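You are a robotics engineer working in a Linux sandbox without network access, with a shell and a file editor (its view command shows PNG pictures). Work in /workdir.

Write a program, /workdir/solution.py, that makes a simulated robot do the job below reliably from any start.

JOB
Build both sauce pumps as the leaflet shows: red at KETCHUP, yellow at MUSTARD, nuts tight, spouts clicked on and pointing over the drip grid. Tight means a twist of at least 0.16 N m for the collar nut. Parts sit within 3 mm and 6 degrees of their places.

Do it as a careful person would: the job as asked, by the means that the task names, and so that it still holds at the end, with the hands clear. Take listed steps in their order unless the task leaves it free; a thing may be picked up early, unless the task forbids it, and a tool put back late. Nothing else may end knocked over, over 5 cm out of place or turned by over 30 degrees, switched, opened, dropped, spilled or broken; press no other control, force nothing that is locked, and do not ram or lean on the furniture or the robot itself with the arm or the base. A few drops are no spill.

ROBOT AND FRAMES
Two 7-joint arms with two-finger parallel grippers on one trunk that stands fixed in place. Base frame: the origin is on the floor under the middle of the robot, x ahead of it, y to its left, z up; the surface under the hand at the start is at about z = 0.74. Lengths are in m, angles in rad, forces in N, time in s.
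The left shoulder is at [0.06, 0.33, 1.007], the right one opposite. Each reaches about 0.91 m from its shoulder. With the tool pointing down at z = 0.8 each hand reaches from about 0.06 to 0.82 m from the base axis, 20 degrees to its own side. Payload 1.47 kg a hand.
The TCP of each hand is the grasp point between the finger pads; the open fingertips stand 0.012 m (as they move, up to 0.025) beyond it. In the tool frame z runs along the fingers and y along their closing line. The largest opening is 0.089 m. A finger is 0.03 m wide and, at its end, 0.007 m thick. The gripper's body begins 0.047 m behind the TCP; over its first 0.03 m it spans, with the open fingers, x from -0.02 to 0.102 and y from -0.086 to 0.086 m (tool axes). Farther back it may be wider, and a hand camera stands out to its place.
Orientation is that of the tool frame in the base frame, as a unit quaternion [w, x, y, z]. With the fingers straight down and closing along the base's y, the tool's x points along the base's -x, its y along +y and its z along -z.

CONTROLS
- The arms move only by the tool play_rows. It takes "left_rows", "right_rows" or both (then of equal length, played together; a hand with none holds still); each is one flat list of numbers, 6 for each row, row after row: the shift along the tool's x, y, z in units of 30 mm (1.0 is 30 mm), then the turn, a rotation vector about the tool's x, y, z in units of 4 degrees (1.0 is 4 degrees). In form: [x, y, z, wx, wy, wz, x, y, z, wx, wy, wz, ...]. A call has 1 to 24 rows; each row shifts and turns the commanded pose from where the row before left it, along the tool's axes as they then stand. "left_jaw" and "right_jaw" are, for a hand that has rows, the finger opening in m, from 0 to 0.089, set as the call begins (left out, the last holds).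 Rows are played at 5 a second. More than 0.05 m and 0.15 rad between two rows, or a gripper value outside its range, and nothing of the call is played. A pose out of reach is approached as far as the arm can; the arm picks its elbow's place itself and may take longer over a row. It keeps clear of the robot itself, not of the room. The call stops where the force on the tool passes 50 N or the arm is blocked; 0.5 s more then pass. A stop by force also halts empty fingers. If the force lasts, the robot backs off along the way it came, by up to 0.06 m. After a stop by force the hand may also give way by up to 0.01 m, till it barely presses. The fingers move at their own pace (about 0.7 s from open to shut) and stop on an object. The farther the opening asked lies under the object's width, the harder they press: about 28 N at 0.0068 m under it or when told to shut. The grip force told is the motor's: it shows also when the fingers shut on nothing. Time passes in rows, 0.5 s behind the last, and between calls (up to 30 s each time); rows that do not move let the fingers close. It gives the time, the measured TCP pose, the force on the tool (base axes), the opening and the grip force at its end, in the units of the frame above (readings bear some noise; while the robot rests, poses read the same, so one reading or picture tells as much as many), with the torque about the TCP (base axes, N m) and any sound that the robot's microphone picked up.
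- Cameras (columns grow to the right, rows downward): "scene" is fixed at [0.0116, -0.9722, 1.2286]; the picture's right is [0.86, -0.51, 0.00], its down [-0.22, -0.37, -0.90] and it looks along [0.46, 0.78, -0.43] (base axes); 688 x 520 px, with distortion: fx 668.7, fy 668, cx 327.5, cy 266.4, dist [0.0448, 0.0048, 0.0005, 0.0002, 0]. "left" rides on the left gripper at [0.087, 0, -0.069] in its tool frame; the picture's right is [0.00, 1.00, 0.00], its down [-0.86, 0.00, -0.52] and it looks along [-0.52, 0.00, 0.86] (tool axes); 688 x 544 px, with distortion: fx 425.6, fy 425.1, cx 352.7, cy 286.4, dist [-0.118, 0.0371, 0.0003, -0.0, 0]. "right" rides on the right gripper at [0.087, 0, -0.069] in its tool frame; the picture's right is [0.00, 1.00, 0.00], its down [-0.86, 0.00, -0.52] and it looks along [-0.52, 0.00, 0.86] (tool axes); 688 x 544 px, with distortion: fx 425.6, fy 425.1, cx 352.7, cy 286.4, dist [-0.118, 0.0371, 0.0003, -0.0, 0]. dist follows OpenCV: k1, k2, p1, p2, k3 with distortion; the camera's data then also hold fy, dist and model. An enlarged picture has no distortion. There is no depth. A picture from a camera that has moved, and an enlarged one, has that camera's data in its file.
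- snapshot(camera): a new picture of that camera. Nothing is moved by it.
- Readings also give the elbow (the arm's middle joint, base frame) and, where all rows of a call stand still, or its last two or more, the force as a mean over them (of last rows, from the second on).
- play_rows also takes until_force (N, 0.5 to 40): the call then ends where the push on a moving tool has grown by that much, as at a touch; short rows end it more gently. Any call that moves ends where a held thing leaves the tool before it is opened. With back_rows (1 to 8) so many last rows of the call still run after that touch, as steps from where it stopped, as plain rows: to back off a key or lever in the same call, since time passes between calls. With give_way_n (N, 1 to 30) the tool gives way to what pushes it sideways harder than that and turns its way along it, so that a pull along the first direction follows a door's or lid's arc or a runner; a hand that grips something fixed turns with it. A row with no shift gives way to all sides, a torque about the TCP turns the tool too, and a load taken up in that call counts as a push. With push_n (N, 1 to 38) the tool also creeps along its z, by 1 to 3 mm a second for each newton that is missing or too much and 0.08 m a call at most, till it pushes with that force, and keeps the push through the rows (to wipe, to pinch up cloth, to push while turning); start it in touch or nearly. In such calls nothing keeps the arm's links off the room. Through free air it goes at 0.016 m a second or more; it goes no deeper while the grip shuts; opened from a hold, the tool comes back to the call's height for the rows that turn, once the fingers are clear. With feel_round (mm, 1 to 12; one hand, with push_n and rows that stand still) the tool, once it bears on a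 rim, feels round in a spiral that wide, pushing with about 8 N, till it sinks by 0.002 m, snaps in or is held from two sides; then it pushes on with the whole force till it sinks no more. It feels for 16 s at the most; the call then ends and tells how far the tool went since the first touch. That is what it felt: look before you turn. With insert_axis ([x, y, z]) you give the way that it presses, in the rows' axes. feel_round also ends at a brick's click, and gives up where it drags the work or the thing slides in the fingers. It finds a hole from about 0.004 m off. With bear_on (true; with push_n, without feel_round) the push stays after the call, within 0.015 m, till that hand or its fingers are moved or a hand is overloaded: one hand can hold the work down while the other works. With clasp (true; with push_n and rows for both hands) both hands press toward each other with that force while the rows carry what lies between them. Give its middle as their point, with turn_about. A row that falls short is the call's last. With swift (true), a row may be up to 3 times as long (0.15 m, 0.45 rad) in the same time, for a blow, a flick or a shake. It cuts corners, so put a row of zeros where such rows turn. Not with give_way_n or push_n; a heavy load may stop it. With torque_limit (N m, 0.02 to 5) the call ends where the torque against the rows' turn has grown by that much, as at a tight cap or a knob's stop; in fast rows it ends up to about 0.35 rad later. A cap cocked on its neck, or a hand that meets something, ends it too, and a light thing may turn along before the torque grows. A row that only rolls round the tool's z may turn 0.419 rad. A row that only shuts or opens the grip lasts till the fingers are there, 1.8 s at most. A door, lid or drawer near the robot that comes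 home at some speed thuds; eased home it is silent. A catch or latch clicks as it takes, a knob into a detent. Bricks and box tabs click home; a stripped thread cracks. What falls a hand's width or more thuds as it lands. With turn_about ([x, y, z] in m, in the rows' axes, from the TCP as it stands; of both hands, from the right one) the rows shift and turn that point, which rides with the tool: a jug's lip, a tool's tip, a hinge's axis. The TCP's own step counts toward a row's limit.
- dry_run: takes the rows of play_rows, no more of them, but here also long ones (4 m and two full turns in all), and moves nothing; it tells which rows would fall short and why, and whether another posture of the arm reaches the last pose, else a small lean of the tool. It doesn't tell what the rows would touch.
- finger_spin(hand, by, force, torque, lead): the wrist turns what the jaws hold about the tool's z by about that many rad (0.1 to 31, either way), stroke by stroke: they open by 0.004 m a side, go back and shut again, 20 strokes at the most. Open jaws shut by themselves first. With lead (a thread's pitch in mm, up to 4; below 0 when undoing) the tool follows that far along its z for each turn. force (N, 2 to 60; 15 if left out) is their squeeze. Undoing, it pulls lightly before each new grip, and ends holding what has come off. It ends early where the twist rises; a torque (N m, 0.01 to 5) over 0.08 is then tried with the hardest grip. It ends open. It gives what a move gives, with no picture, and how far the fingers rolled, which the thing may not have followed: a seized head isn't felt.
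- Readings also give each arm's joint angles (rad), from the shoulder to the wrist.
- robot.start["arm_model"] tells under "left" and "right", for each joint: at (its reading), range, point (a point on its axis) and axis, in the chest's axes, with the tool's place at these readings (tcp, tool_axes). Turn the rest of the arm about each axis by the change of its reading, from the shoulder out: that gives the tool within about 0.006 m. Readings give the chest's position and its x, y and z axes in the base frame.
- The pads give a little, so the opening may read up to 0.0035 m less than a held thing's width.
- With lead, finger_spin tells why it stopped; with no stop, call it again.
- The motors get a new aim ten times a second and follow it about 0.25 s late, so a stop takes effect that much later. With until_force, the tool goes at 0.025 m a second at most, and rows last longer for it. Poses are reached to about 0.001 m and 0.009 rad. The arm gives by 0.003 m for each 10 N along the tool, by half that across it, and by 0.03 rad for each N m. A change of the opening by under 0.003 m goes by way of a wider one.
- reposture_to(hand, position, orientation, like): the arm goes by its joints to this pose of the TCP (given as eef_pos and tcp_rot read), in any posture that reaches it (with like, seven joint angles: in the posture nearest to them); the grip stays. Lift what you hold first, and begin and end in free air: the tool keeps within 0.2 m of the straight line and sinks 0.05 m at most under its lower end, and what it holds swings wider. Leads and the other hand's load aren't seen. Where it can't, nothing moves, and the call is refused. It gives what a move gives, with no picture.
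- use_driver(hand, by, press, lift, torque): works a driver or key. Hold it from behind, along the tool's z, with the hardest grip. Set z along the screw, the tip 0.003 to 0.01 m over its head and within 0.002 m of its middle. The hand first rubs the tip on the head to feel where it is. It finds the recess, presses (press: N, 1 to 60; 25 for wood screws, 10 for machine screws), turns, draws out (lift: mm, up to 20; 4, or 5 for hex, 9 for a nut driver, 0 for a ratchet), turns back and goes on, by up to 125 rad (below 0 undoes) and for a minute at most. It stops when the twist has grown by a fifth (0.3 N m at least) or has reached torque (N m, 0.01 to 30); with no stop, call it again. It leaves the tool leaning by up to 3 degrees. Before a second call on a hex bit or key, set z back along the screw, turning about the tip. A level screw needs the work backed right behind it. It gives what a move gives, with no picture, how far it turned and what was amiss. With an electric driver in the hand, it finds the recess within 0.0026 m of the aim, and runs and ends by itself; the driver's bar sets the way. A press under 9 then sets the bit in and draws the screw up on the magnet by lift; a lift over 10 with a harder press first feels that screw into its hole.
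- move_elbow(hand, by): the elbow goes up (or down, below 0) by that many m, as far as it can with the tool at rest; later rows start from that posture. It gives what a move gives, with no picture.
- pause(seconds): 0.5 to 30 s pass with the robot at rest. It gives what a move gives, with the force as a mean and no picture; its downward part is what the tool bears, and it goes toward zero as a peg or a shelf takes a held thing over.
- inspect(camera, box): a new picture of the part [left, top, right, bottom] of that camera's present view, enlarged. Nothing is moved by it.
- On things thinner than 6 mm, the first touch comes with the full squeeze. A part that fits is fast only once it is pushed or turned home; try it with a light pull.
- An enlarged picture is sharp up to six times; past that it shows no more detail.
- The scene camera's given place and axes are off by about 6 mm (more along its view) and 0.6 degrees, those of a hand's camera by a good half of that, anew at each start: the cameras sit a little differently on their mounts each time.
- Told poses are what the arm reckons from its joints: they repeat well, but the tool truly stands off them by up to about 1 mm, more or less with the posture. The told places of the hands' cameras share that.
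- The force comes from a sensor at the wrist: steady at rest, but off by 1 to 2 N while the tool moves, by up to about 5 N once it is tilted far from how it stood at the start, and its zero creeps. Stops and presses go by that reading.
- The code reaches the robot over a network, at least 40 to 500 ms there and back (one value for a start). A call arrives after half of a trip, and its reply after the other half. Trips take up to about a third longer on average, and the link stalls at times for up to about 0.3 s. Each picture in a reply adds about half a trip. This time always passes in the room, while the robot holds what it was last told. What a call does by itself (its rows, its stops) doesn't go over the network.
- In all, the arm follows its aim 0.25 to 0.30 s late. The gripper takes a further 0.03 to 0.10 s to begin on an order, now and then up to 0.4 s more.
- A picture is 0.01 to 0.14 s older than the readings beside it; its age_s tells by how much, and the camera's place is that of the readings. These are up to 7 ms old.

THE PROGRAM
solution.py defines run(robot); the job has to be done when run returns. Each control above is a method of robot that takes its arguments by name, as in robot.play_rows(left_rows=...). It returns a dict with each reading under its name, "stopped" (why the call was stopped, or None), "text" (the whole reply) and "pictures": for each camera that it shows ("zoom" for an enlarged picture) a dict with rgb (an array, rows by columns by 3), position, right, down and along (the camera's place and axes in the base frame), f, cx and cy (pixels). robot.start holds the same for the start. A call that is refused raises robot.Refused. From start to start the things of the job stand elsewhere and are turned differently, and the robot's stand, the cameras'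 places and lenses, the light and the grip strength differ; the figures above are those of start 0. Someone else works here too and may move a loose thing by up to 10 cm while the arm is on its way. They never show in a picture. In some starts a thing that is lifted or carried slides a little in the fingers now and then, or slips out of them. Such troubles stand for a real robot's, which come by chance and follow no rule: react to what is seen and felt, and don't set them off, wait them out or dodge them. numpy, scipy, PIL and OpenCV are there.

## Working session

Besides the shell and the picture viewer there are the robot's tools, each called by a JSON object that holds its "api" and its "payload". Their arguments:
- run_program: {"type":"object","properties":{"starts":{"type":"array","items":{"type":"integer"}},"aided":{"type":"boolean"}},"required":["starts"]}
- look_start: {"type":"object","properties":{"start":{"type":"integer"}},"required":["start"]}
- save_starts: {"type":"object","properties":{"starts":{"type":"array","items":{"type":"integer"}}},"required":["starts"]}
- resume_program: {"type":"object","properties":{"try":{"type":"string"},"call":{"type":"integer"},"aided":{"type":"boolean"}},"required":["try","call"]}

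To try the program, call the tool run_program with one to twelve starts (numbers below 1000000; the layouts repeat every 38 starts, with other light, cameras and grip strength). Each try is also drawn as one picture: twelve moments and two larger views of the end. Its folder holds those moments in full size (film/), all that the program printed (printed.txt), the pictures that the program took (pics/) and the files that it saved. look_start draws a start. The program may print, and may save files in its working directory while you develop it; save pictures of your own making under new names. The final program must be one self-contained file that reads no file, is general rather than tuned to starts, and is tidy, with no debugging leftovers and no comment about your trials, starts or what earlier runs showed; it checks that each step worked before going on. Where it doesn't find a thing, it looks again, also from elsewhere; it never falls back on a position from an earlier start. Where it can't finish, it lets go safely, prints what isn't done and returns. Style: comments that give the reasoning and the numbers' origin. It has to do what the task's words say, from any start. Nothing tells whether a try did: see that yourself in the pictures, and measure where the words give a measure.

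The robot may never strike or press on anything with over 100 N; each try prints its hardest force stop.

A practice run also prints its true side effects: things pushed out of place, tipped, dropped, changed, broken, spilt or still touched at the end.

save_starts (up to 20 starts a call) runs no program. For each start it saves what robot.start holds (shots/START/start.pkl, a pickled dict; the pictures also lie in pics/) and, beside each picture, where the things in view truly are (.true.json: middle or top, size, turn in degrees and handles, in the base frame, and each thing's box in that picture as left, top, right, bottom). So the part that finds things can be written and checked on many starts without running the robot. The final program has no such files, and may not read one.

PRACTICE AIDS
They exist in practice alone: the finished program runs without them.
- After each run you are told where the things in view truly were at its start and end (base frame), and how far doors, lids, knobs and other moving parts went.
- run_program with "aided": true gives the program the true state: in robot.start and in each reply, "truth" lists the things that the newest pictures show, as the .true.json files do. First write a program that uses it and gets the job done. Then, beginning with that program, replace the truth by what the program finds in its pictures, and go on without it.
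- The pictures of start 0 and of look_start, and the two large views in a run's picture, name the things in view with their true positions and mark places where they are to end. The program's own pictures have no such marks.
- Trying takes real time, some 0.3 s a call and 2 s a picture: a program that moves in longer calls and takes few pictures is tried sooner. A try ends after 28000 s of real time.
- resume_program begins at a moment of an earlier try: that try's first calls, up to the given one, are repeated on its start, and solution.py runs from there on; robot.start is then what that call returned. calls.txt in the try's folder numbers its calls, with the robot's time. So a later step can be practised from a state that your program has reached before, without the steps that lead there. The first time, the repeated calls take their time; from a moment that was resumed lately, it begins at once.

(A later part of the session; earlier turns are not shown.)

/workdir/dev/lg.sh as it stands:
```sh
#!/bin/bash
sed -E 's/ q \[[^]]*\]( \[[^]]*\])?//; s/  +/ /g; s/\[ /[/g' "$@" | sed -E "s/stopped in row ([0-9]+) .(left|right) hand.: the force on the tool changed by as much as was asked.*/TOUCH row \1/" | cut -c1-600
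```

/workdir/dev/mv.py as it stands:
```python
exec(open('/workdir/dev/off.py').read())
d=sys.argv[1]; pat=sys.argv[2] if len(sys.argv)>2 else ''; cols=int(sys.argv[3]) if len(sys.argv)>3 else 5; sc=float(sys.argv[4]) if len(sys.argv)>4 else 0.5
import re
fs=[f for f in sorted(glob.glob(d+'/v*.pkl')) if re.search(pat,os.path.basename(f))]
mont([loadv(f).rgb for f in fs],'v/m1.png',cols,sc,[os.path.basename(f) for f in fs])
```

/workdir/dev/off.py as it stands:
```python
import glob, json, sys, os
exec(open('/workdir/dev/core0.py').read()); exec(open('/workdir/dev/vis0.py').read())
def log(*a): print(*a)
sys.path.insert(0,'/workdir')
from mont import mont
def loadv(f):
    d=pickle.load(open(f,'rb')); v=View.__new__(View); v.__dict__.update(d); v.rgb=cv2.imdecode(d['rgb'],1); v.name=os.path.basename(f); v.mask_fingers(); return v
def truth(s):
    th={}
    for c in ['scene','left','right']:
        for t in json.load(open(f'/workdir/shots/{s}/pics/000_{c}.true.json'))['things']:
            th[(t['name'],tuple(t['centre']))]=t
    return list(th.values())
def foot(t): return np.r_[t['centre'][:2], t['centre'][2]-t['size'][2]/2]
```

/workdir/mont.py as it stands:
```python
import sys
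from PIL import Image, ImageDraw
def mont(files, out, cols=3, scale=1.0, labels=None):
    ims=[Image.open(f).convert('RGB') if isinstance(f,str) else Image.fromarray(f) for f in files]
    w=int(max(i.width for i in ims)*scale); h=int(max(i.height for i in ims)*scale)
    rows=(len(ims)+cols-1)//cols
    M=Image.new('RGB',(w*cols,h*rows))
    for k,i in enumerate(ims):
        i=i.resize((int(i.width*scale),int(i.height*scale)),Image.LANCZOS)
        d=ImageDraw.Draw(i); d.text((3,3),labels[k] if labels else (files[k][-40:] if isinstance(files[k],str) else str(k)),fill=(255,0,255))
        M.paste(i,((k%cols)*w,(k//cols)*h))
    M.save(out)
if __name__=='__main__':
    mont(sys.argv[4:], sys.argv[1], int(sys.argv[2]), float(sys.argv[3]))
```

{"api": "resume_program", "payload": {"try": "019_start0", "call": 422, "aided": true}}

```text
start 0: the program ran to its end; ended at 795 s after 25 calls; force stops 0; side effects: none; picture: runs/020_start0/film.png
truly, at the start (base frame, m): sauce pump stand middle [0.436, -0.043, 0.773], turned 178.0 degrees; drip grid middle [0.298, -0.385, 0.753], turned -90.0 degrees; red sauce jar middle [0.525, 0.265, 0.794], turned -90.0 degrees; pump lid middle [0.528, 0.135, 0.755], turned 11.0 degrees; pump cylinder middle [0.448, 0.423, 0.796], turned 96.0 degrees; valve ball middle [0.289, 0.177, 0.752], turned -41.0 degrees; return spring middle [0.527, 0.363, 0.767], turned -23.0 degrees; red-tipped plunger middle [0.43, 0.232, 0.794], turned -90.0 degrees; portion ring middle [0.293, 0.347, 0.747], turned -145.0 degrees; yellow sauce jar middle [0.525, -0.445, 0.794], turned -90.0 degrees; pump lid middle [0.525, -0.325, 0.755], turned -90.0 degrees; pump cylinder middle [0.426, -0.582, 0.796], turned -167.0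 degrees; valve ball middle [0.557, -0.567, 0.748], turned 130.0 degrees; return spring middle [0.215, -0.36, 0.767], turned -135.0 degrees; yellow-tipped plunger middle [0.43, -0.412, 0.794], turned -90.0 degrees; portion ring middle [0.365, -0.415, 0.751], turned -90.0 degrees
truly, at the end (base frame, m): sauce pump stand middle [0.437, -0.043, 0.773], turned 178.0 degrees; drip grid middle [0.478, 0.014, 0.762], turned -3.0 degrees; red sauce jar middle [0.525, 0.265, 0.794], turned -90.0 degrees; pump lid middle [0.528, 0.135, 0.755], turned 11.0 degrees; pump cylinder middle [0.448, 0.423, 0.796], turned 96.0 degrees; valve ball middle [0.289, 0.177, 0.752], turned -41.0 degrees; red-tipped plunger middle [0.43, 0.232, 0.794], turned -90.0 degrees; portion ring middle [0.293, 0.347, 0.747], turned -145.0 degrees; yellow sauce jar middle [0.376, -0.069, 0.798], turned -96.0 degrees; pump lid middle [0.377, -0.068, 0.852], turned -96.0 degrees; pump cylinder middle [0.377, -0.067, 0.827], turned 31.0 degrees; yellow-tipped plunger middle [0.377, -0.067, 0.882], turned 91.0 degrees; portion ring middle [0.377, -0.067, 0.895], turned 1.0 degrees; collar nut middle [0.32, 0.247, 0.753], turned 167.0 degrees; red spout middle [0.383, 0.139, 0.759], turned 48.0 degrees; collar nut middle [0.377, -0.067, 0.879], turned 80.0 degrees
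```

```bash
cd /workdir && grep -c heard runs/020_start0/log.txt;  dev/lg.sh runs/020_start0/log.txt | grep -v "truth.*\[0\.[0-9]*, 0\.[1-4]" | cut -c1-260; python3 dev/mv.py runs/020_start0 '' 5 0.5
```

```text
0
ment: [-0.17, 0.22, -0.03]
right_gripper_width: 0.0339
right_finger_force: 28.2
right_joint angles: [0.635, -0.164, 0.054, 2.274, 0.014, 1.026, 2.288]
right_elbow: [0.0621, -0.325, 1.305]
chest position: [-0.0003, 0.0001, 1.0069]
chest axes: [[1.0, 0.0, 0.0004], [0.0, 1.0, 0.0], [-0.0004, 0.0, 1.0]]
753.1 unload r [0.3786 -0.065 0.9492] err [-0.3 -0.4 -5.6] [-1. 1. 3.] w 0.0339 28.0 f [-1.7 0.2 9.9] m [-0.04 0.03 -0.01] 
755.8 pull r [0.3773 -0.0674 0.9508] err [-1.3 -2.4 -6.4] [-6. 3. 0.] w 0.0339 27.9 f [-0.5 0.3 -0.2] m [-0.05 -0.07 -0.02] 
 truth yellow-tipped plunger [0.377, -0.069, 0.884] [0.024, 0.024, 0.1] 91.0 1
762.0 pull r [0.3775 -0.0667 0.9816] err [0.1 0.6 0.8] [0. 0. 0.] w 0.0339 27.6 f [0. 0.4 -0.4] m [-0.1 0.01 -0.02] 
 truth yellow-tipped plunger [0.377, -0.068, 0.915] [0.024, 0.024, 0.1] 91.0 1
768.7 down r [0.3788 -0.065 0.9492] err [0.2 0. 3. ] [0. 0. 0.] w 0.0339 28.4 f [-0.6 0.1 0.9] m [-0.11 -0.01 -0.01] TOUCH row 18
770.6 line r [0.3788 -0.065 0.9492] err [0. 0. 0.] [0. 0. 0.] w 0.0501 0.1 f [0. 0.7 0.6] m [-0.13 0.01 -0.01] 
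771.9 line r [0.3788 -0.0651 0.9987] err [0. -0.1 -0.5] [-0. -0. -3.] w 0.0501 0.1 f [0.1 0.3 0.1] m [-0.07 0.01 -0.03] 
774.2 line r [0.3789 -0.0649 0.9989] err [0.1 0.1 -0.3] [-0. -0. -3.] w 0.0 23.2 f [0. 0.5 0.7] m [-0.09 0.01 -0.02] 
778.0 top r [0.3791 -0.0649 0.9746] err [0.3 0.1 15.4] [0. 0. 0.] w 0.0 22.6 f [0. 0.3 0.8] m [-0.06 0. -0.02] TOUCH row 15
780.6 press r [0.3808 -0.0636 0.9741] err [1.7 1.3 -0.5] [-0. -8. -3.] w 0.0 22.2 f [-3.7 -3.1 21.4] m [-0.38 0.09 -0.03] 
 truth yellow-tipped plunger [0.379, -0.066, 0.882] [0.024, 0.024, 0.1] 91.0 1
785.2 press r [0.3814 -0.0634 0.9744] err [0.6 0.2 0.3] [1. -4. 0.] w 0.0 21.8 f [-5.3 -3.7 27.6] m [-0.47 0.14 -0.02] 
 truth yellow-tipped plunger [0.379, -0.066, 0.882] [0.024, 0.024, 0.1] 91.0 2
789.7 press r [0.3819 -0.0628 0.9741] err [0.5 0.6 -0.3] [-3. -3. -0.] w 0.0 22.1 f [-6.3 -6. 35.6] m [-0.66 0.17 -0.02] 
 truth yellow-tipped plunger [0.379, -0.066, 0.882] [0.024, 0.024, 0.1] 91.0 2
793.2 line r [0.3795 -0.0654 1.0316] err [-2.5 -2.7 -22.5] [-1. 13. -0.] w 0.0 22.9 f [-0.4 0.7 0.2] m [-0.14 -0.04 -0.02] 
 truth yellow-tipped plunger [0.377, -0.067, 0.882] [0.024, 0.024, 0.1] 91.0 0
```

View /workdir/v/m1.png

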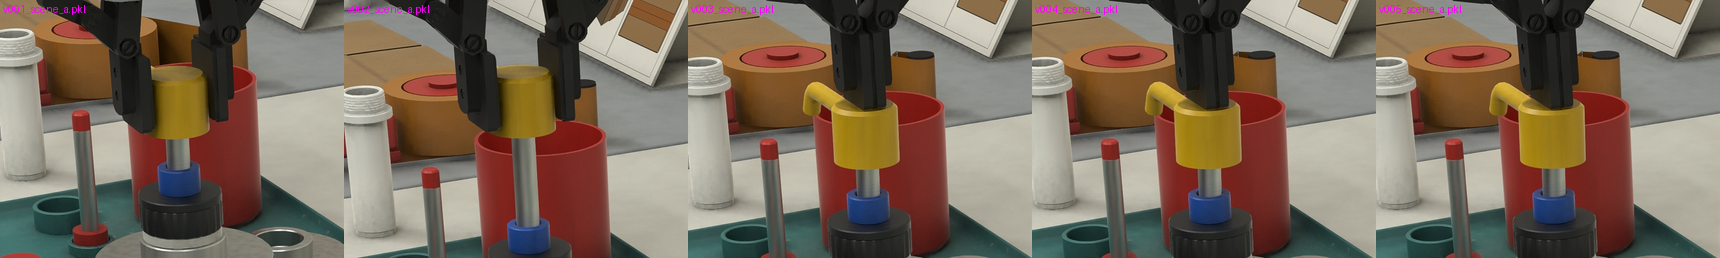

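```bash
cd /workdir && ls && ls dev && cat dev/core0.py
```

```text
dev
log.txt
mont.py
pics
runs
shots
solution.py
start0
v
base.py
cal1.py
core0.py
d0_left.npy
d0_right.npy
e1.py
e10.py
e11.py
e12.py
e13.py
e14.py
e2.py
e3.py
e4.py
e5.py
e6.py
e7.py
e8.py
e9.py
lg.sh
log.txt
m1.py
mv.py
off.py
t1.py
tools.py
vis0.py
x0.py
import time
import cv2
import numpy as np
from scipy.spatial.transform import Rotation
LOG = open('log.txt', 'w')
np.set_printoptions(precision=4, suppress=True, linewidth=200)
def log(*a):
    print(*a, file=LOG, flush=True)
def extra(r):
    return [l for l in r['text'].split('\n') if not l.startswith(('left_','right_','chest','t:')) and 'joints allow' not in l]
UP = np.array([0.0, 0.0, 1.0])
def turn(v):
    return cv2.Rodrigues(np.asarray(v, float))[0]
def rotvec(R):
    return Rotation.from_matrix(R).as_rotvec()
def wrap(a):
    return (a + np.pi) % (2 * np.pi) - np.pi
def aim(heading, tilt=0.0):
    c, s = np.cos(tilt), np.sin(tilt)
    return turn(heading * UP) @ np.array([[c, 0, s], [0, -1, 0], [s, 0, -c]])

class Hand:
    def __init__(self, robot, side):
        self.robot, self.side = robot, side
        m = robot.start['arm_model'][side]
        chest = np.array(robot.start['chest position'])
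        self.q0, self.points, self.axes = np.array(m['at']), np.array(m['point']) + chest, np.array(m['axis'])
        self.tcp0, self.R0 = np.array(m['tcp']) + chest, np.array(m['tool_axes']).T
        self.limits = np.array(m['range'])
        self.shoulder = self.points[0]
        self.read(robot.start)
        self.resync()
    def read(self, r):
        k = self.side
        self.p = np.array(r[k + '_eef_pos'])
        self.R = Rotation.from_quat(np.roll(r[k + '_tcp_rot'], -1)).as_matrix()
        self.force, self.moment = np.array(r[k + '_force']), np.array(r[k + '_moment'])
        self.width, self.q = r[k + '_gripper_width'], np.array(r[k + '_joint angles'])
        self.grip = r[k + '_finger_force']
        self.r = r
        return r
    def resync(self):
        self.aim_p, self.aim_R = self.p.copy(), self.R.copy()
    def forward(self, q):
        R, t = np.eye(3), np.zeros(3)
        pts, axs = [], []
        for point, axis, d in zip(self.points, self.axes, q - self.q0):
            pts.append(R @ point + t); axs.append(R @ axis)
            step = turn(axis * d)
            R, t = R @ step, t + R @ (point - step @ point)
        return R @ self.tcp0 + t, R @ self.R0, np.array(pts), np.array(axs)
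    def bearing(self, p):
        return np.arctan2(p[1] - self.shoulder[1], p[0] - self.shoulder[0])
    def posture(self, p, R):
        free = [0, 1, 3, 4, 5, 6]
        sense = self.axes[0, 2]
        b = self.bearing(p - 0.25 * R[:, 2])
        q = np.array([sense * b, 0.0, 0.0, 2.0, 0.0, 1.1, -sense * wrap(np.arctan2(R[1, 0], R[0, 0]) - b)])
        for _ in range(40):
            p1, R1, pts, axs = self.forward(q)
            e = np.r_[p - p1, 0.3 * rotvec(R @ R1.T)]
            if np.linalg.norm(e) < 1e-4:
                return q
            J = np.c_[np.cross(axs, p1 - pts), 0.3 * axs][free].T
            d = J.T @ np.linalg.solve(J @ J.T + 1e-4 * np.eye(6), e)
            q[free] += d / max(1.0, np.abs(d).max() / 0.4)
        return None
    def swing(self, p, R):
        q = self.posture(np.array(p), R)
        quat = np.roll(Rotation.from_matrix(R).as_quat(), 1)
        r = self.read(self.robot.reposture_to(hand=self.side, position=[float(x) for x in p], orientation=quat.tolist(), like=q.tolist()))
        self.aim_p, self.aim_R = np.array(p, float), R.copy()
        self.show('swing', q)
        return r
    def line(self, p, R=None, jaw=None, step=0.04, still=0, tag='line', **kw):
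        p = np.array(p, float); R = self.aim_R if R is None else R
        rv = rotvec(self.aim_R.T @ R)
        n = max(1, int(np.ceil(max(np.linalg.norm(p - self.aim_p) / step, np.linalg.norm(rv) / 0.12))))
        rows = [np.r_[(self.aim_R @ turn(rv * i / n)).T @ (p - self.aim_p) / n / 0.03, rv / n / np.radians(4)] for i in range(n)] + [np.zeros(6)] * still
        a = {self.side + '_rows': np.ravel(rows).tolist()}
        if jaw is not None: a[self.side + '_jaw'] = float(jaw)
        r = self.read(self.robot.play_rows(**a, **kw))
        self.aim_p, self.aim_R = p, R.copy()
        self.show(tag)
        if r['stopped'] or kw or 'out of reach' in r['text']: self.resync()
        return r
    def show(self, tag, *more):
        log(f"{self.r['t']:.1f}", tag, self.side[0], self.p, 'err', ((self.p - self.aim_p)*1e3).round(1), (rotvec(self.R@self.aim_R.T)*1e3).round(0), 'w', self.width, self.grip, 'f', self.force, 'm', self.moment, 'q', self.q.round(2), *[m.round(2) for m in more], self.r['stopped'] or '', *extra(self.r))
```

```bash
cd /workdir && cat dev/vis0.py
```

```text
from scipy.optimize import least_squares
from scipy.ndimage import gaussian_filter1d
CAMERA = np.array([0.087, 0.0, -0.069])
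def tip(width):
    return np.sqrt(0.055 ** 2 - (0.0355 - (0.0888 - width) / 2) ** 2) - 0.0296
def finger_boxes(width):
    e, h = tip(width), width / 2
    out = []
    for s in (-1, 1):
        out.append(((-0.016, 0.016), (s * h, s * (h + 0.007)), (e - 0.012, e)))
        out.append(((-0.016, 0.016), (s * h, s * (h + 0.014)), (e - 0.042, e - 0.010)))
        out.append(((-0.016, 0.016), (s * h, s * (h + 0.024)), (e - 0.060, e - 0.038)))
        out.append(((-0.016, 0.016), (s * (h + 0.005), s * (h + 0.042)), (e - 0.075, e - 0.052)))
    return out
def corners(box):
    return np.array(np.meshgrid(*box)).reshape(3, -1).T

class View:
    def __init__(self, pic, mount=np.zeros(6), tool=None):
        self.rgb = pic['rgb']
        self.told = np.array(pic['position']), np.c_[pic['right'], pic['down'], pic['along']]
        self.f = np.array([pic['f'], pic.get('fy', pic['f'])])
        self.c = np.array([pic['cx'], pic['cy']])
        self.dist = pic.get('dist', np.zeros(5))
        self.tool = tool
        self.remount(mount)
        self.mask_fingers()
    def remount(self, mount):
        self.pos = self.told[0] + self.told[1] @ mount[:3]
        self.axes = self.told[1] @ turn(mount[3:])
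    def mask_fingers(self, margin=0.0015):
        self.clear = np.full(self.rgb.shape[:2], 255, np.uint8)
        if self.tool is None: return
        p, R, width = self.tool
        for box in finger_boxes(width):
            pts = corners(box)
            pts += margin * np.sign(pts - pts.mean(0))
            uv = self.project(p + pts @ R.T)
            cv2.fillConvexPoly(self.clear, cv2.convexHull(uv.round().astype(np.int32)), 0)
    def project(self, P):
        c = (P - self.pos) @ self.axes
        xy = c[..., :2] / np.maximum(c[..., 2:], 1e-3)
        x, y = xy[..., 0], xy[..., 1]
        r2 = np.minimum(x * x + y * y, 2.0)
        k1, k2, p1, p2, _ = self.dist
        g = 1 + k1 * r2 + k2 * r2 * r2
        return np.stack([x * g + 2 * p1 * x * y + p2 * (r2 + 2 * x * x), y * g + p1 * (r2 + 2 * y * y) + 2 * p2 * x * y], -1) * self.f + self.c
    def sample(self, uv):
        uv = uv.astype(np.float32)
        return (cv2.remap(self.rgb, uv, None, cv2.INTER_LINEAR).astype(np.float32),
                cv2.remap(self.clear, uv, None, cv2.INTER_LINEAR) > 250)
    def pixel(self, P):
        return np.linalg.norm(P - self.pos) / self.f[0]
    def plan(self, centre, half, res):
        n = int(np.ceil(half / res))
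        a = np.arange(-n, n + 1) * res
        grid = np.stack(np.meshgrid(a, a, [0.0], indexing='ij'), -1)[:, :, 0] + centre
        return self.sample(self.project(grid)) + (grid,)

def circle(r, h, eye=None, arc='all'):
    n = int(np.clip(2 * np.pi * r / 0.0012, 40, 140))
    a = np.arange(n) * 2 * np.pi / n
    N = np.c_[np.cos(a), np.sin(a), np.zeros(n)]
    if arc != 'all':
        facing = N[:, :2] @ eye[:2] / np.linalg.norm(eye[:2])
        N = N[facing > 0.3 if arc == 'near' else facing < -0.3]
    return np.c_[r * N + h * UP, np.cross(UP, N)]

RINGS = {
 'jar': [(0.046, 0.1, 'all'), (0.0435, 0.1, 'all')],
 'lid': [(0.0225, 0.022, 'all'), (0.0171, 0.022, 'all'), (0.0475, 0.0095, 'all')],
 'cylinder': [(0.0135, 0.112, 'all'), (0.015, 0.112, 'all'), (0.0125, 0.111, 'far'), (0.0207, 0.098, 'near'), (0.021, 0.093, 'near')],
 'plunger': [(0.0046, 0.1, 'all'), (0.006, 0.0986, 'far'), (0.006, 0.088, 'near'), (0.012, 0.014, 'near')],
 'nut': [(0.0214, 0.019, 'all'), (0.0072, 0.019, 'all')],
 'ring': [(0.0107, 0.014, 'all'), (0.0068, 0.014, 'all'), (0.011, 0.0003, 'near')],
 'spout': [(0.015, 0.028, 'all'), (0.017, 0.026, 'all')],
 'spring': [(0.0105, 0.054, 'all'), (0.0105, 0.001, 'near')],
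 'well': [(0.0477, 0.066, 'all')],
}
def outline(kind, eye):
    return np.concatenate([circle(r, h, eye, arc) for r, h, arc in RINGS[kind]])

def edge_field(img, ok, floor=5.0):
    img = cv2.GaussianBlur(img, (0, 0), 0.7)
    gx, gy = cv2.Sobel(img, -1, 0, 1, scale=0.125), cv2.Sobel(img, -1, 1, 0, scale=0.125)
    xx, yy, xy = (gx * gx).sum(2), (gy * gy).sum(2), (gx * gy).sum(2)
    w = cv2.erode(ok.astype(np.uint8), np.ones((5, 5), np.uint8)) / (xx + yy + floor ** 2)
    return (xx - yy) * w, 2 * xy * w

def match(view, model, foot, reach, res=None):
    top = model[:, 2].max()
    centre = foot + top * UP
    res = res or max(view.pixel(centre), reach / 150)
    def flat(P):
        d = P - view.pos
        return (view.pos + d * ((centre[2] - view.pos[2]) / d[:, 2:]) - centre)[:, :2]
    pts = flat(foot + model[:, :3])
    t = flat(foot + model[:, :3] + 1e-4 * model[:, 3:]) - pts
    a = 2 * np.arctan2(t[:, 0], -t[:, 1])
    m = int(np.abs(pts).max() / res) + 2
    img, ok, grid = view.plan(centre, reach + (m + 3) * res, res)
    score = 0
    ij = (pts / res + m).round().astype(int)
    for field, weight in zip(edge_field(img, ok), (np.cos(a), np.sin(a))):
        kernel = np.zeros((2 * m + 1, 2 * m + 1), np.float32)
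        np.add.at(kernel, tuple(ij.T), weight / len(a))
        score = score + cv2.filter2D(field, -1, kernel, borderType=cv2.BORDER_CONSTANT)
    score[np.linalg.norm(grid - centre, axis=2) > reach] = -1
    i = np.unravel_index(score.argmax(), score.shape)
    return grid[i] - top * UP, score[i]

def find_edges(view, P, T, span):
    uv = view.project(P)
    t = view.project(P + 1e-4 * T) - uv
    t /= np.linalg.norm(t, axis=1, keepdims=True) + 1e-9
    n = np.c_[-t[:, 1], t[:, 0]]
    s = np.arange(-span - 2.5, span + 2.6, 0.5)
    img, ok = 0, True
    for side in (-1, 0, 1):
        i, o = view.sample(uv[:, None] + s[:, None] * n[:, None] + side * t[:, None])
        img, ok = img + i / 3, ok & o.all(1)
    g = 2 * np.linalg.norm(gaussian_filter1d(img, 1.4, axis=1, order=1), axis=2)
    peak = (g[:, 1:-1] > g[:, :-2]) & (g[:, 1:-1] >= g[:, 2:]) & (np.abs(s[1:-1]) <= span) & (g[:, 1:-1] > 3.0)
    i = 1 + (peak * np.sqrt(g[:, 1:-1]) * np.exp(-(s[1:-1] / span) ** 2)).argmax(1)
    a, b, c = (g[np.arange(len(g)), i + k] for k in (-1, 0, 1))
    off = s[i] + 0.25 * (a - c) / np.minimum(a - 2 * b + c, -1e-6)
    return uv + np.clip(off, -span, span)[:, None] * n, n, ok & peak.any(1), ok

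def refine(view, shape, x, sigma, spans=(4, 3, 2, 2)):
    x0, x, sigma = np.array(x, float), np.array(x, float), np.array(sigma)
    for span in spans:
        P, T = shape(x)
        q, n, hit, seen = find_edges(view, P, T, span)
        for _ in range(3):
            uv = view.project(shape(x)[0])
            r = ((q - uv) * n).sum(1)
            J = np.stack([((view.project(shape(x + d)[0]) - uv) * n).sum(1) for d in np.eye(len(x)) * 1e-5], 1) / 1e-5
            w = hit / (1 + (r / (0.3 * span)) ** 2)
            H = J.T @ (J * w[:, None]) + np.diag(sigma ** -2.0)
            x = x + np.linalg.solve(H, J.T @ (w * r) + (x0 - x) / sigma ** 2)
    good = hit & (np.abs(r) < 1.0)
    return x, good.sum() / max(seen.sum(), 0.5 * len(seen)), (q, n, good)

def locate(view, kind, foot, reach=0.015, heights=(0.0,), free_z=1e-6):
    foot = np.array(foot, float)
    model = outline(kind, view.pos - foot)
    foot, s = max((match(view, model, foot + dz * UP, reach) for dz in heights), key=lambda m: m[1])
    model = outline(kind, view.pos - foot)
    foot, s = match(view, model, foot, 0.002)
    x, quality, edges = refine(view, lambda x: (x + model[:, :3], model[:, 3:]), foot, [0.01, 0.01, free_z])
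    return x, quality, s, model, edges

def calibrate(views, things):
    """views: (view, slack)."""
    obs = []
    for i, (view, slack) in enumerate(views):
        for j, (kind, foot) in enumerate(things):
            x, quality, s, model, (q, n, good) = locate(view, kind, foot, 0.015, np.arange(-0.009, 0.0091, 0.003), 0.005)
            log('cal', i, kind, x, round(quality, 2), round(s, 2))
            if quality > 0.5 and s > 0.35:
                obs.append((i, j, model[good, :3], q[good], n[good]))
    slack = np.repeat([s for _, s in views], 3)
    def residual(x):
        x = x * 1e-3
        feet, shifts = x[6:6 + 2 * len(things)].reshape(-1, 2), x[6 + 2 * len(things):]
        for view, _ in views: view.remount(x[:6])
        out = [((views[i][0].project(P + things[j][1] + np.r_[feet[j], 0] + shifts[3 * i:3 * i + 3]) - q) * n).sum(1) / 1.0 for i, j, P, q, n in obs]
        return np.concatenate(out + [x[:3] / 0.005, x[3:6] / 0.006, feet.ravel() / 0.05, shifts / slack])
    r = least_squares(residual, np.zeros(6 + 2 * len(things) + 3 * len(views)))
    residual(r.x)
    log('mount', r.x[:6], 'feet', [t[1][:2] + r.x[6+2*j:8+2*j]*1e-3 for j,t in enumerate(things)], 'rms', np.sqrt(np.mean(r.fun**2)), '\n shifts', r.x[6+2*len(things):].round(2))
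    return r.x[:6] * 1e-3

def draw(view, model, foot, name=None, img=None):
    img = cv2.resize(view.rgb, None, fx=2, fy=2, interpolation=cv2.INTER_CUBIC) if img is None else img
    for u, v in view.project(foot + model[:, :3]):
        cv2.circle(img, (int(round((2*u+.5)*4)), int(round((2*v+.5)*4))), 3, (255, 0, 255), -1, cv2.LINE_AA, 2)
    if name: cv2.imwrite(name, img[..., ::-1])
    return img

import pickle
COUNT = [0]
def keep(view, tag):
    COUNT[0] += 1
    ok, buf = cv2.imencode('.png', view.rgb)
    d = dict(view.__dict__); d['rgb'] = buf; del d['clear']
    pickle.dump(d, open(f'v{COUNT[0]:03d}_{tag}.pkl', 'wb'))
def snap(H, tag='v'):
    pic = H.robot.snapshot(camera=H.side)['pictures'][H.side]
    v = View(pic, getattr(H, 'mount', np.zeros(6)), (H.p, H.R, H.width)); keep(v, H.side + '_' + tag)
    return v
def zoom(H, P, size, tag='z'):
    pic = H.robot.start['pictures'][H.side]
    R0 = Rotation.from_quat(np.roll(H.robot.start[H.side + '_tcp_rot'], -1)).as_matrix()
    probe = View(pic, getattr(H, 'mount', np.zeros(6)))
    P0 = np.array(H.robot.start[H.side + '_eef_pos']) + R0 @ H.R.T @ (np.array(P) - H.p)
    half = np.clip(size / probe.pixel(P0) / 2, 46, 272) * np.array([688 / 544, 1])
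    mid = np.clip(probe.project(P0), half, [688, 544] - half)
    pic = H.robot.inspect(camera=H.side, box=[int(round(b)) for b in np.r_[mid - half, mid + half]])['pictures']['zoom']
    v = View(pic, getattr(H, 'mount', np.zeros(6)), (H.p, H.R, H.width)); keep(v, H.side + '_' + tag)
    return v
```

```bash
cd /workdir && cat dev/x0.py && cat dev/e6.py && cat dev/off.py
```

```text
def setup(robot):
    if 'arm_model' not in robot.start or robot.start['t'] > 0:
        S = pickle.load(open('/workdir/runs/009_start0/start0.pkl','rb'))
        now = robot.start; robot.start = S
        L, R = Hand(robot,'left'), Hand(robot,'right')
        for H in (L,R): H.read(robot.pause(seconds=0.5)); H.resync()
    else:
        L, R = Hand(robot,'left'), Hand(robot,'right')
    R.mount = np.array([0.739,-0.783,-5.96,3.4842,-5.8495,-3.3948])*1e-3
    L.mount = np.array([-1.3492,0.9469,7.3325,1.8042,1.0737,0.5131])*1e-3
    return L, R
def tr(H, *names):
    H.read(H.robot.pause(seconds=0.5))
    for t in H.r.get('truth', []):
        if any(n in t['name'] for n in names): log('   truth', t['name'], t['centre'], t['size'], t['yaw'], t['tilt'])
def exact(H, p, R=None, **kw):
    p = np.array(p, float)
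    H.line(p, R, still=1, **kw)
    if np.linalg.norm((H.p - p)[:2]) > 0.0005:
        H.line(H.aim_p + 0.6*np.r_[(p - H.p)[:2], 0], still=1, tag='fix')
def look(H, kind, foot, heading, size=0.1, reach=0.012, up=0.10, tilt=0.0):
    top = max(h for _, h, _ in RINGS[kind])
    Rm = aim(heading, tilt)
    p = np.array(foot) + top * UP - up * Rm[:,2]
    if np.linalg.norm((p-H.p)[:2])>0.03 or np.linalg.norm(rotvec(Rm@H.R.T))>0.1: H.swing(np.r_[p[:2], max(p[2], 1.03)], Rm)
    H.line(p, Rm, still=2)
    v = zoom(H, foot + top * UP, size, kind)
    x, q, s, model, _ = locate(v, kind, foot, reach)
    log('look', kind, x, round(q, 2), round(s, 2))
    return x
def grab(H, foot, tip_h, width, jaw, off=np.zeros(3), shut=0.0):
    z = H.aim_R[:,2]
    p = foot + off + tip_h * UP - tip(width) * z
    H.line(p - 0.05 * z, jaw=jaw)
    exact(H, p)
    H.line(H.aim_p, jaw=shut, still=4, tag='shut')
    held = H.R.T @ (foot - H.p); held[1] = (H.R.T @ -off)[1]
    H.line(np.r_[H.p[:2], 1.04], still=2, tag='lift')
    zoom(H, H.p + 0.02 * H.R[:, 2], 0.13, 'lifted')
    return held
def carry(H, held, foot, heading, above, tilt=0.0):
    Rm = aim(heading, tilt)
    p = foot - Rm @ held
    H.swing(np.r_[p[:2], max(1.04, p[2] + above)], Rm)
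    exact(H, p + above * UP)
    zoom(H, H.p + 0.03 * H.R[:, 2], 0.13, 'above')
    return p
def lower(H, p, force=4, extra_=0.004):
    H.line(np.r_[H.aim_p[:2], p[2] - extra_], until_force=force, step=0.005 if H.aim_p[2]-p[2]<0.1 else 0.006, tag='lower')
    log('   depth left mm', round((H.p[2] - p[2]) * 1e3, 1))
def let_go(H, jaw):
    H.line(H.aim_p, jaw=jaw, still=3, tag='open')
    H.line(np.r_[H.aim_p[:2], 1.04], still=1)
def feel(H, push=6, width=3, rows=2, tag='feel'):
    H.line(H.aim_p, still=rows-1, push_n=push, feel_round=width, insert_axis=(H.R.T@-UP).tolist(), tag=tag)
def press(H, push=6, rows=5, **kw):
    H.line(H.aim_p, still=rows-1, push_n=push, tag='press', **kw)
def insert(H, p, force=4, extra_=0.003, push=6, width=3):
    for i in range(4):
        lower(H,p,force,extra_)
        if H.p[2]-p[2] < 0.002 or not H.r['stopped']: break
        feel(H,push,width)
        if H.p[2]-p[2] < 0.002: break
def spin(H, **kw):
    H.read(H.robot.finger_spin(hand=H.side, **kw)); H.show('spin'); H.resync()
def scene(H, P, tag):
    pic = H.robot.start['pictures']['scene']; v = View(pic)
    mid = v.project(np.array(P)); half=np.array([60,45])
    pic = H.robot.inspect(camera='scene', box=[int(round(b)) for b in np.r_[mid - half, mid + half]])['pictures']['zoom']
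    keep(View(pic), 'scene_'+tag)
def roll(H, by, step=0.2, still=0, tag='roll', **kw):
    n=int(np.ceil(abs(by)/step))
    rows=[[0,0,0,0,0,by/n/np.radians(4)]]*n+[[0]*6]*still
    H.read(H.robot.play_rows(**{H.side+'_rows':np.ravel(rows).astype(float).tolist()}, **kw)); H.show(tag); log('    q7',H.q[6]); H.resync()
def tr2(H):
    H.read(H.robot.pause(seconds=0.5))
    log('   T',[(t['name'][-6:],t['centre'],t['yaw'],t['tilt']) for t in H.r['truth'] if np.hypot(t['centre'][0]-H.p[0],t['centre'][1]-H.p[1])<0.04 ], 'f',H.force,'m',H.moment)
REL=[0.0]
def tr2(H, n=2):
    m=[]
    for i in range(n): H.read(H.robot.pause(seconds=0.5)); m.append(H.moment[2])
    T={t['name'][-3:]:t for t in H.r['truth'] if np.hypot(t['centre'][0]-H.p[0],t['centre'][1]-H.p[1])<0.04}
    try:
        REL[0]+=(T['nut']['yaw']-T['der']['yaw']-REL[0]+270)%360-270
        log('   T nut',T['nut']['centre'],T['nut']['yaw'],'cyl',T['der']['yaw'],'rel',REL[0],'lid',T['lid']['yaw'],'pl',T['ger']['centre'][2],'z',H.p[2],'f',H.force,'mz',m)
    except KeyError: log('   T',list(T),H.p,H.force,m)
def stretch(H, p, R):
    z = R[:, 2]; d = p - 0.2468 * z - H.shoulder
    along = d @ z
    return np.hypot(along, np.sqrt(d @ d - along ** 2) - 0.076)
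def run(robot):
    L, R = Hand(robot,'left'), Hand(robot,'right')
    truth = robot.start['truth']
    def cam_at(H, c, tilt):
        Rm = aim(H.bearing(c), tilt)
        H.swing(np.array(c)-Rm@CAMERA, Rm)
        H.line(H.aim_p)
        return snap(H, 'survey')
    for H in (L,R):
        keep(View(robot.start['pictures'][H.side], tool=(H.p,H.R,H.width)), H.side+'_start')
    cam_at(R,[0.42,-0.5,1.18],0.4)
    sl=[cam_at(L,c,t) for c,t in (([0.42,0.0,1.18],0.4),([0.72,0.02,1.18],0.6),([0.74,0.33,1.18],0.55),([0.42,0.33,1.18],0.4))]
    sr=[cam_at(R,c,t) for c,t in (([0.42,-0.17,1.18],0.4),([0.74,-0.17,1.18],0.55),([0.74,-0.5,1.18],0.55))]
    for H,name,sv in ((R,'yellow sauce jar',sr),(L,'red sauce jar',sl)):
        jar=[t for t in truth if t['name']==name][0]; foot=np.r_[jar['centre'][:2],jar['foot_top_z'][0]]
        lid=min([t for t in truth if t['name']=='pump lid'],key=lambda t:abs(t['centre'][1]-foot[1])); lfoot=np.r_[lid['centre'][:2],lid['foot_top_z'][0]]
        b=H.bearing(foot)
        for tilt in np.arange(0,0.6,0.05):
            lean = turn(tilt*np.array([np.sin(b),-np.cos(b),0]))
            p = foot+0.1*UP-0.11*(lean@-UP)
            if stretch(H,p,lean@aim(b))<0.635: break
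        H.swing(p+[-0.03,0,0.08], lean@aim(b-2.36))
        views=[]
        for a in (-2.36,-0.79,0.79,2.36):
            H.line(p, lean@aim(b+a), still=2)
            views.append((snap(H,'cal'),0.00015))
        H.mount=calibrate(views+[(v,0.0006) for v in sv], [('jar',foot),('lid',lfoot)])
        H.line(p+[-0.03,0,0.08])
        cam_at(H,[0.35,H.shoulder[1]*1.5,1.18],0.3)
import glob, json, sys, os
exec(open('/workdir/dev/core0.py').read()); exec(open('/workdir/dev/vis0.py').read())
def log(*a): print(*a)
sys.path.insert(0,'/workdir')
from mont import mont
def loadv(f):
    d=pickle.load(open(f,'rb')); v=View.__new__(View); v.__dict__.update(d); v.rgb=cv2.imdecode(d['rgb'],1); v.name=os.path.basename(f); v.mask_fingers(); return v
def truth(s):
    th={}
    for c in ['scene','left','right']:
        for t in json.load(open(f'/workdir/shots/{s}/pics/000_{c}.true.json'))['things']:
            th[(t['name'],tuple(t['centre']))]=t
    return list(th.values())
def foot(t): return np.r_[t['centre'][:2], t['centre'][2]-t['size'][2]/2]
```

```bash
cd /workdir && cat dev/e13.py dev/e12.py dev/e11.py | head -150; ls runs; ls runs/008_start0 runs/008_start17; cat shots/0/pics/000_scene.true.json | head -c 2500
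```

```text
def run(robot):
    L, H = setup(robot)
    H.line(H.p+0.1*UP,jaw=0.03)
    rod=look(H,'plunger',np.array([0.377,-0.067,0.832]),0.6,0.08)
    foot=look(H,'ring',np.array([0.365,-0.415,0.744]),-1.57,0.08)
    held=grab(H, foot, 0.002, 0.022, 0.036)
    p=carry(H, held, rod*[1,1,0]+0.8885*UP, 0.0, 0.050)
    insert(H,p,3); scene(H,rod+0.07*UP,'a'); let_go(H,0.036); tr(H,'ring','plunger','nut')
    rod=look(H,'plunger',np.array([0.377,-0.067,0.832]),0.6,0.08)
    foot=look(H,'spout',np.array([0.364,-0.363,0.744]),-1.57,0.16); tr(H,'spout')
    held=grab(H, foot, 0.004, 0.034, 0.05)
    p=carry(H, held, rod*[1,1,0]+0.932*UP, np.radians(-92), 0.008)
    lower(H,p,3,0.03); scene(H,rod+0.09*UP,'a'); tr(H,'spout','plunger')
    for push in (6,10,15,20):
        press(H,push,8); tr(H,'yellow spout','plunger'); scene(H,rod+0.09*UP,'a')
def run(robot):
    L, H = setup(robot)
    REL[0]=-1020
    top=np.array([0.376,-0.068,0.8885+0.0253+0.002])
    b=H.bearing(top); out=np.array([np.cos(b),np.sin(b),0])
    H.line(top)
    roll(H,-0.3-H.q[6],step=0.4,tag='back')
    def load(push):
        H.line(top,aim(np.arctan2(H.R[1,0],H.R[0,0])),still=1,jaw=0.029); H.resync()
        H.line(top-0.003*UP,until_force=2,tag='touch')
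        H.line(H.aim_p-out*push*0.00009,step=0.0008,still=3,push_n=push,tag='press')
    def unload():
        H.line(H.aim_p+(0.003+0.0003*H.force[2])*UP,still=1,tag='unload'); H.resync()
    for sign,lims in ((1,(0.08,0.12,0.16,0.2,0.24,0.28,0.32,0.4)),(-1,(0.08,0.12,0.16,0.2,0.24,0.28,0.32))):
        for lim in lims:
            load(36)
            roll(H,sign*0.48,step=0.02,push_n=36,torque_limit=lim); s=H.r['stopped']; log('   T top',sign,'lim',lim,'STOP' if s else 'free'); tr2(H,1)
            unload()
            if not s: break
def run(robot):
    L, H = setup(robot)
    c=np.array([0.3745,-0.068,0.876+tip(0.042)])
    H.line(H.p,jaw=0.054,still=2,tag='open')
    for i,push in enumerate((10,10,10,10,10,10,14)):
        roll(H,-2.0-H.q[6],step=0.4,tag='back')
        Rm=aim(np.arctan2(H.R[1,0],H.R[0,0]))
        H.line(c-[0,0,0.001*i],Rm,still=1)
        H.line(H.aim_p,jaw=0.0,still=3,tag='shut')
        press(H,push); tr2(H,1)
        for k in range(2 if i<3 else 4):
            roll(H,2.0 if i<3 else 1.0,push_n=push,torque_limit=0.3); tr2(H)
            if H.r['stopped'] or 'out of' in H.r['text']: break
        scene(H,c,'a')
        H.line(H.aim_p+0.0003*push*UP,still=1,tag='unload'); H.resync()
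        H.line(H.p,jaw=0.054,still=2,tag='open'); H.resync()
002_start0
003_start0
004_start0
005_start0
006_start0
006_start10
006_start17
007_start0
008_start0
008_start17
009_start0
010_start0
011_start0
012_start0
013_start0
014_start0
015_start0
016_start0
017_start0
018_start0
019_start0
020_start0
runs/008_start0:
calls.txt
film
film.png
log.txt
pics
printed.txt
solution.py
v001_left_start.pkl
v002_right_start.pkl
v003_right_survey.pkl
v004_left_survey.pkl
v005_left_survey.pkl
v006_left_survey.pkl
v007_left_survey.pkl
v008_right_survey.pkl
v009_right_survey.pkl
v010_right_survey.pkl
v011_right_cal.pkl
v012_right_cal.pkl
v013_right_cal.pkl
v014_right_cal.pkl
v015_right_survey.pkl
v016_left_cal.pkl
v017_left_cal.pkl
v018_left_cal.pkl
v019_left_cal.pkl
v020_left_survey.pkl

runs/008_start17:
calls.txt
film
film.png
log.txt
pics
printed.txt
solution.py
v001_left_start.pkl
v002_right_start.pkl
v003_right_survey.pkl
v004_left_survey.pkl
v005_left_survey.pkl
v006_left_survey.pkl
v007_left_survey.pkl
v008_right_survey.pkl
v009_right_survey.pkl
v010_right_survey.pkl
v011_right_cal.pkl
v012_right_cal.pkl
v013_right_cal.pkl
v014_right_cal.pkl
v015_right_survey.pkl
v016_left_cal.pkl
v017_left_cal.pkl
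v018_left_cal.pkl
v019_left_cal.pkl
v020_left_survey.pkl
{"time_s": 0.0, "things": [{"name": "sauce pump stand", "centre": [0.436, -0.043, 0.773], "size": [0.244, 0.184, 0.066], "yaw": 178.0, "tilt": 0, "foot_top_z": [0.74, 0.806], "box": [180, 213, 357, 305]}, {"name": "drip grid", "centre": [0.298, -0.385, 0.753], "size": [0.17, 0.055, 0.018], "yaw": -90.0, "tilt": 0, "foot_top_z": [0.744, 0.762], "box": [237, 346, 342, 444]}, {"name": "red sauce jar", "centre": [0.525, 0.265, 0.794], "size": [0.094, 0.094, 0.1], "yaw": -90.0, "tilt": 0, "foot_top_z": [0.744, 0.844], "box": [215, 150, 264, 209]}, {"name": "pump lid", "centre": [0.528, 0.135, 0.755], "size": [0.096, 0.096, 0.022], "yaw": 11.0, "tilt": 0, "foot_top_z": [0.744, 0.766], "box": [244, 207, 294, 227]}, {"name": "pump cylinder", "centre": [0.448, 0.423, 0.796], "size": [0.042, 0.042, 0.112], "yaw": 96.0, "tilt": 0, "foot_top_z": [0.74, 0.852], "box": [167, 137, 189, 191]}, {"name": "valve ball", "centre": [0.289, 0.177, 0.752], "size": [0.016, 0.016, 0.016], "yaw": -41.0, "tilt": 0, "foot_top_z": [0.744, 0.76], "box": [137, 231, 146, 239]}, {"name": "return spring", "centre": [0.527, 0.363, 0.767], "size": [0.023, 0.023, 0.055], "yaw": -23.0, "tilt": 0, "foot_top_z": [0.74, 0.795]}, {"name": "red-tipped plunger", "centre": [0.43, 0.232, 0.794], "size": [0.024, 0.024, 0.1], "yaw": -90.0, "tilt": 0, "foot_top_z": [0.744, 0.844], "box": [197, 167, 210, 214]}, {"name": "portion ring", "centre": [0.293, 0.347, 0.747], "size": [0.022, 0.022, 0.014], "yaw": -145.0, "tilt": 0, "foot_top_z": [0.74, 0.754], "box": [113, 203, 125, 208]}, {"name": "yellow sauce jar", "centre": [0.525, -0.445, 0.794], "size": [0.094, 0.094, 0.1], "yaw": -90.0, "tilt": 0, "foot_top_z": [0.744, 0.844], "box": [430, 281, 514, 387]}, {"name":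 "pump lid", "centre": [0.525, -0.325, 0.755], "size": [0.096, 0.096, 0.022], "yaw": -90.0, "tilt": 0, "foot_top_z": [0.744, 0.766], "box": [376, 304, 434, 341]}, {"name": "pump cylinder", "centre": [0.426, -0.582, 0.796], "size": [0.042, 0.042, 0.112], "yaw": -167.0, "tilt": 0, "foot_top_z": [0.74, 0.852], "box": [466, 364, 513, 472]}, {"name": "valve ball", "centre": [0.557, -0.567, 0.748], "size": [0.016, 0.016, 0.016], "yaw": 130.0, "tilt": 25, "foot_top_z": [0.736, 0.76], "box": [552, 402, 568, 416]}, {"name": "return spring", "centre": [0.215, -0.36, 0.767], "size": [0.023, 0.023, 0.055], "yaw": -135.0, "tilt": 0, "foot_top_z": [0.74, 0.795], "box": [199, 366, 223, 416]}, {"name": "yellow-tipped plunger", "centre": [0.43, -0.412, 0.794], "si
```

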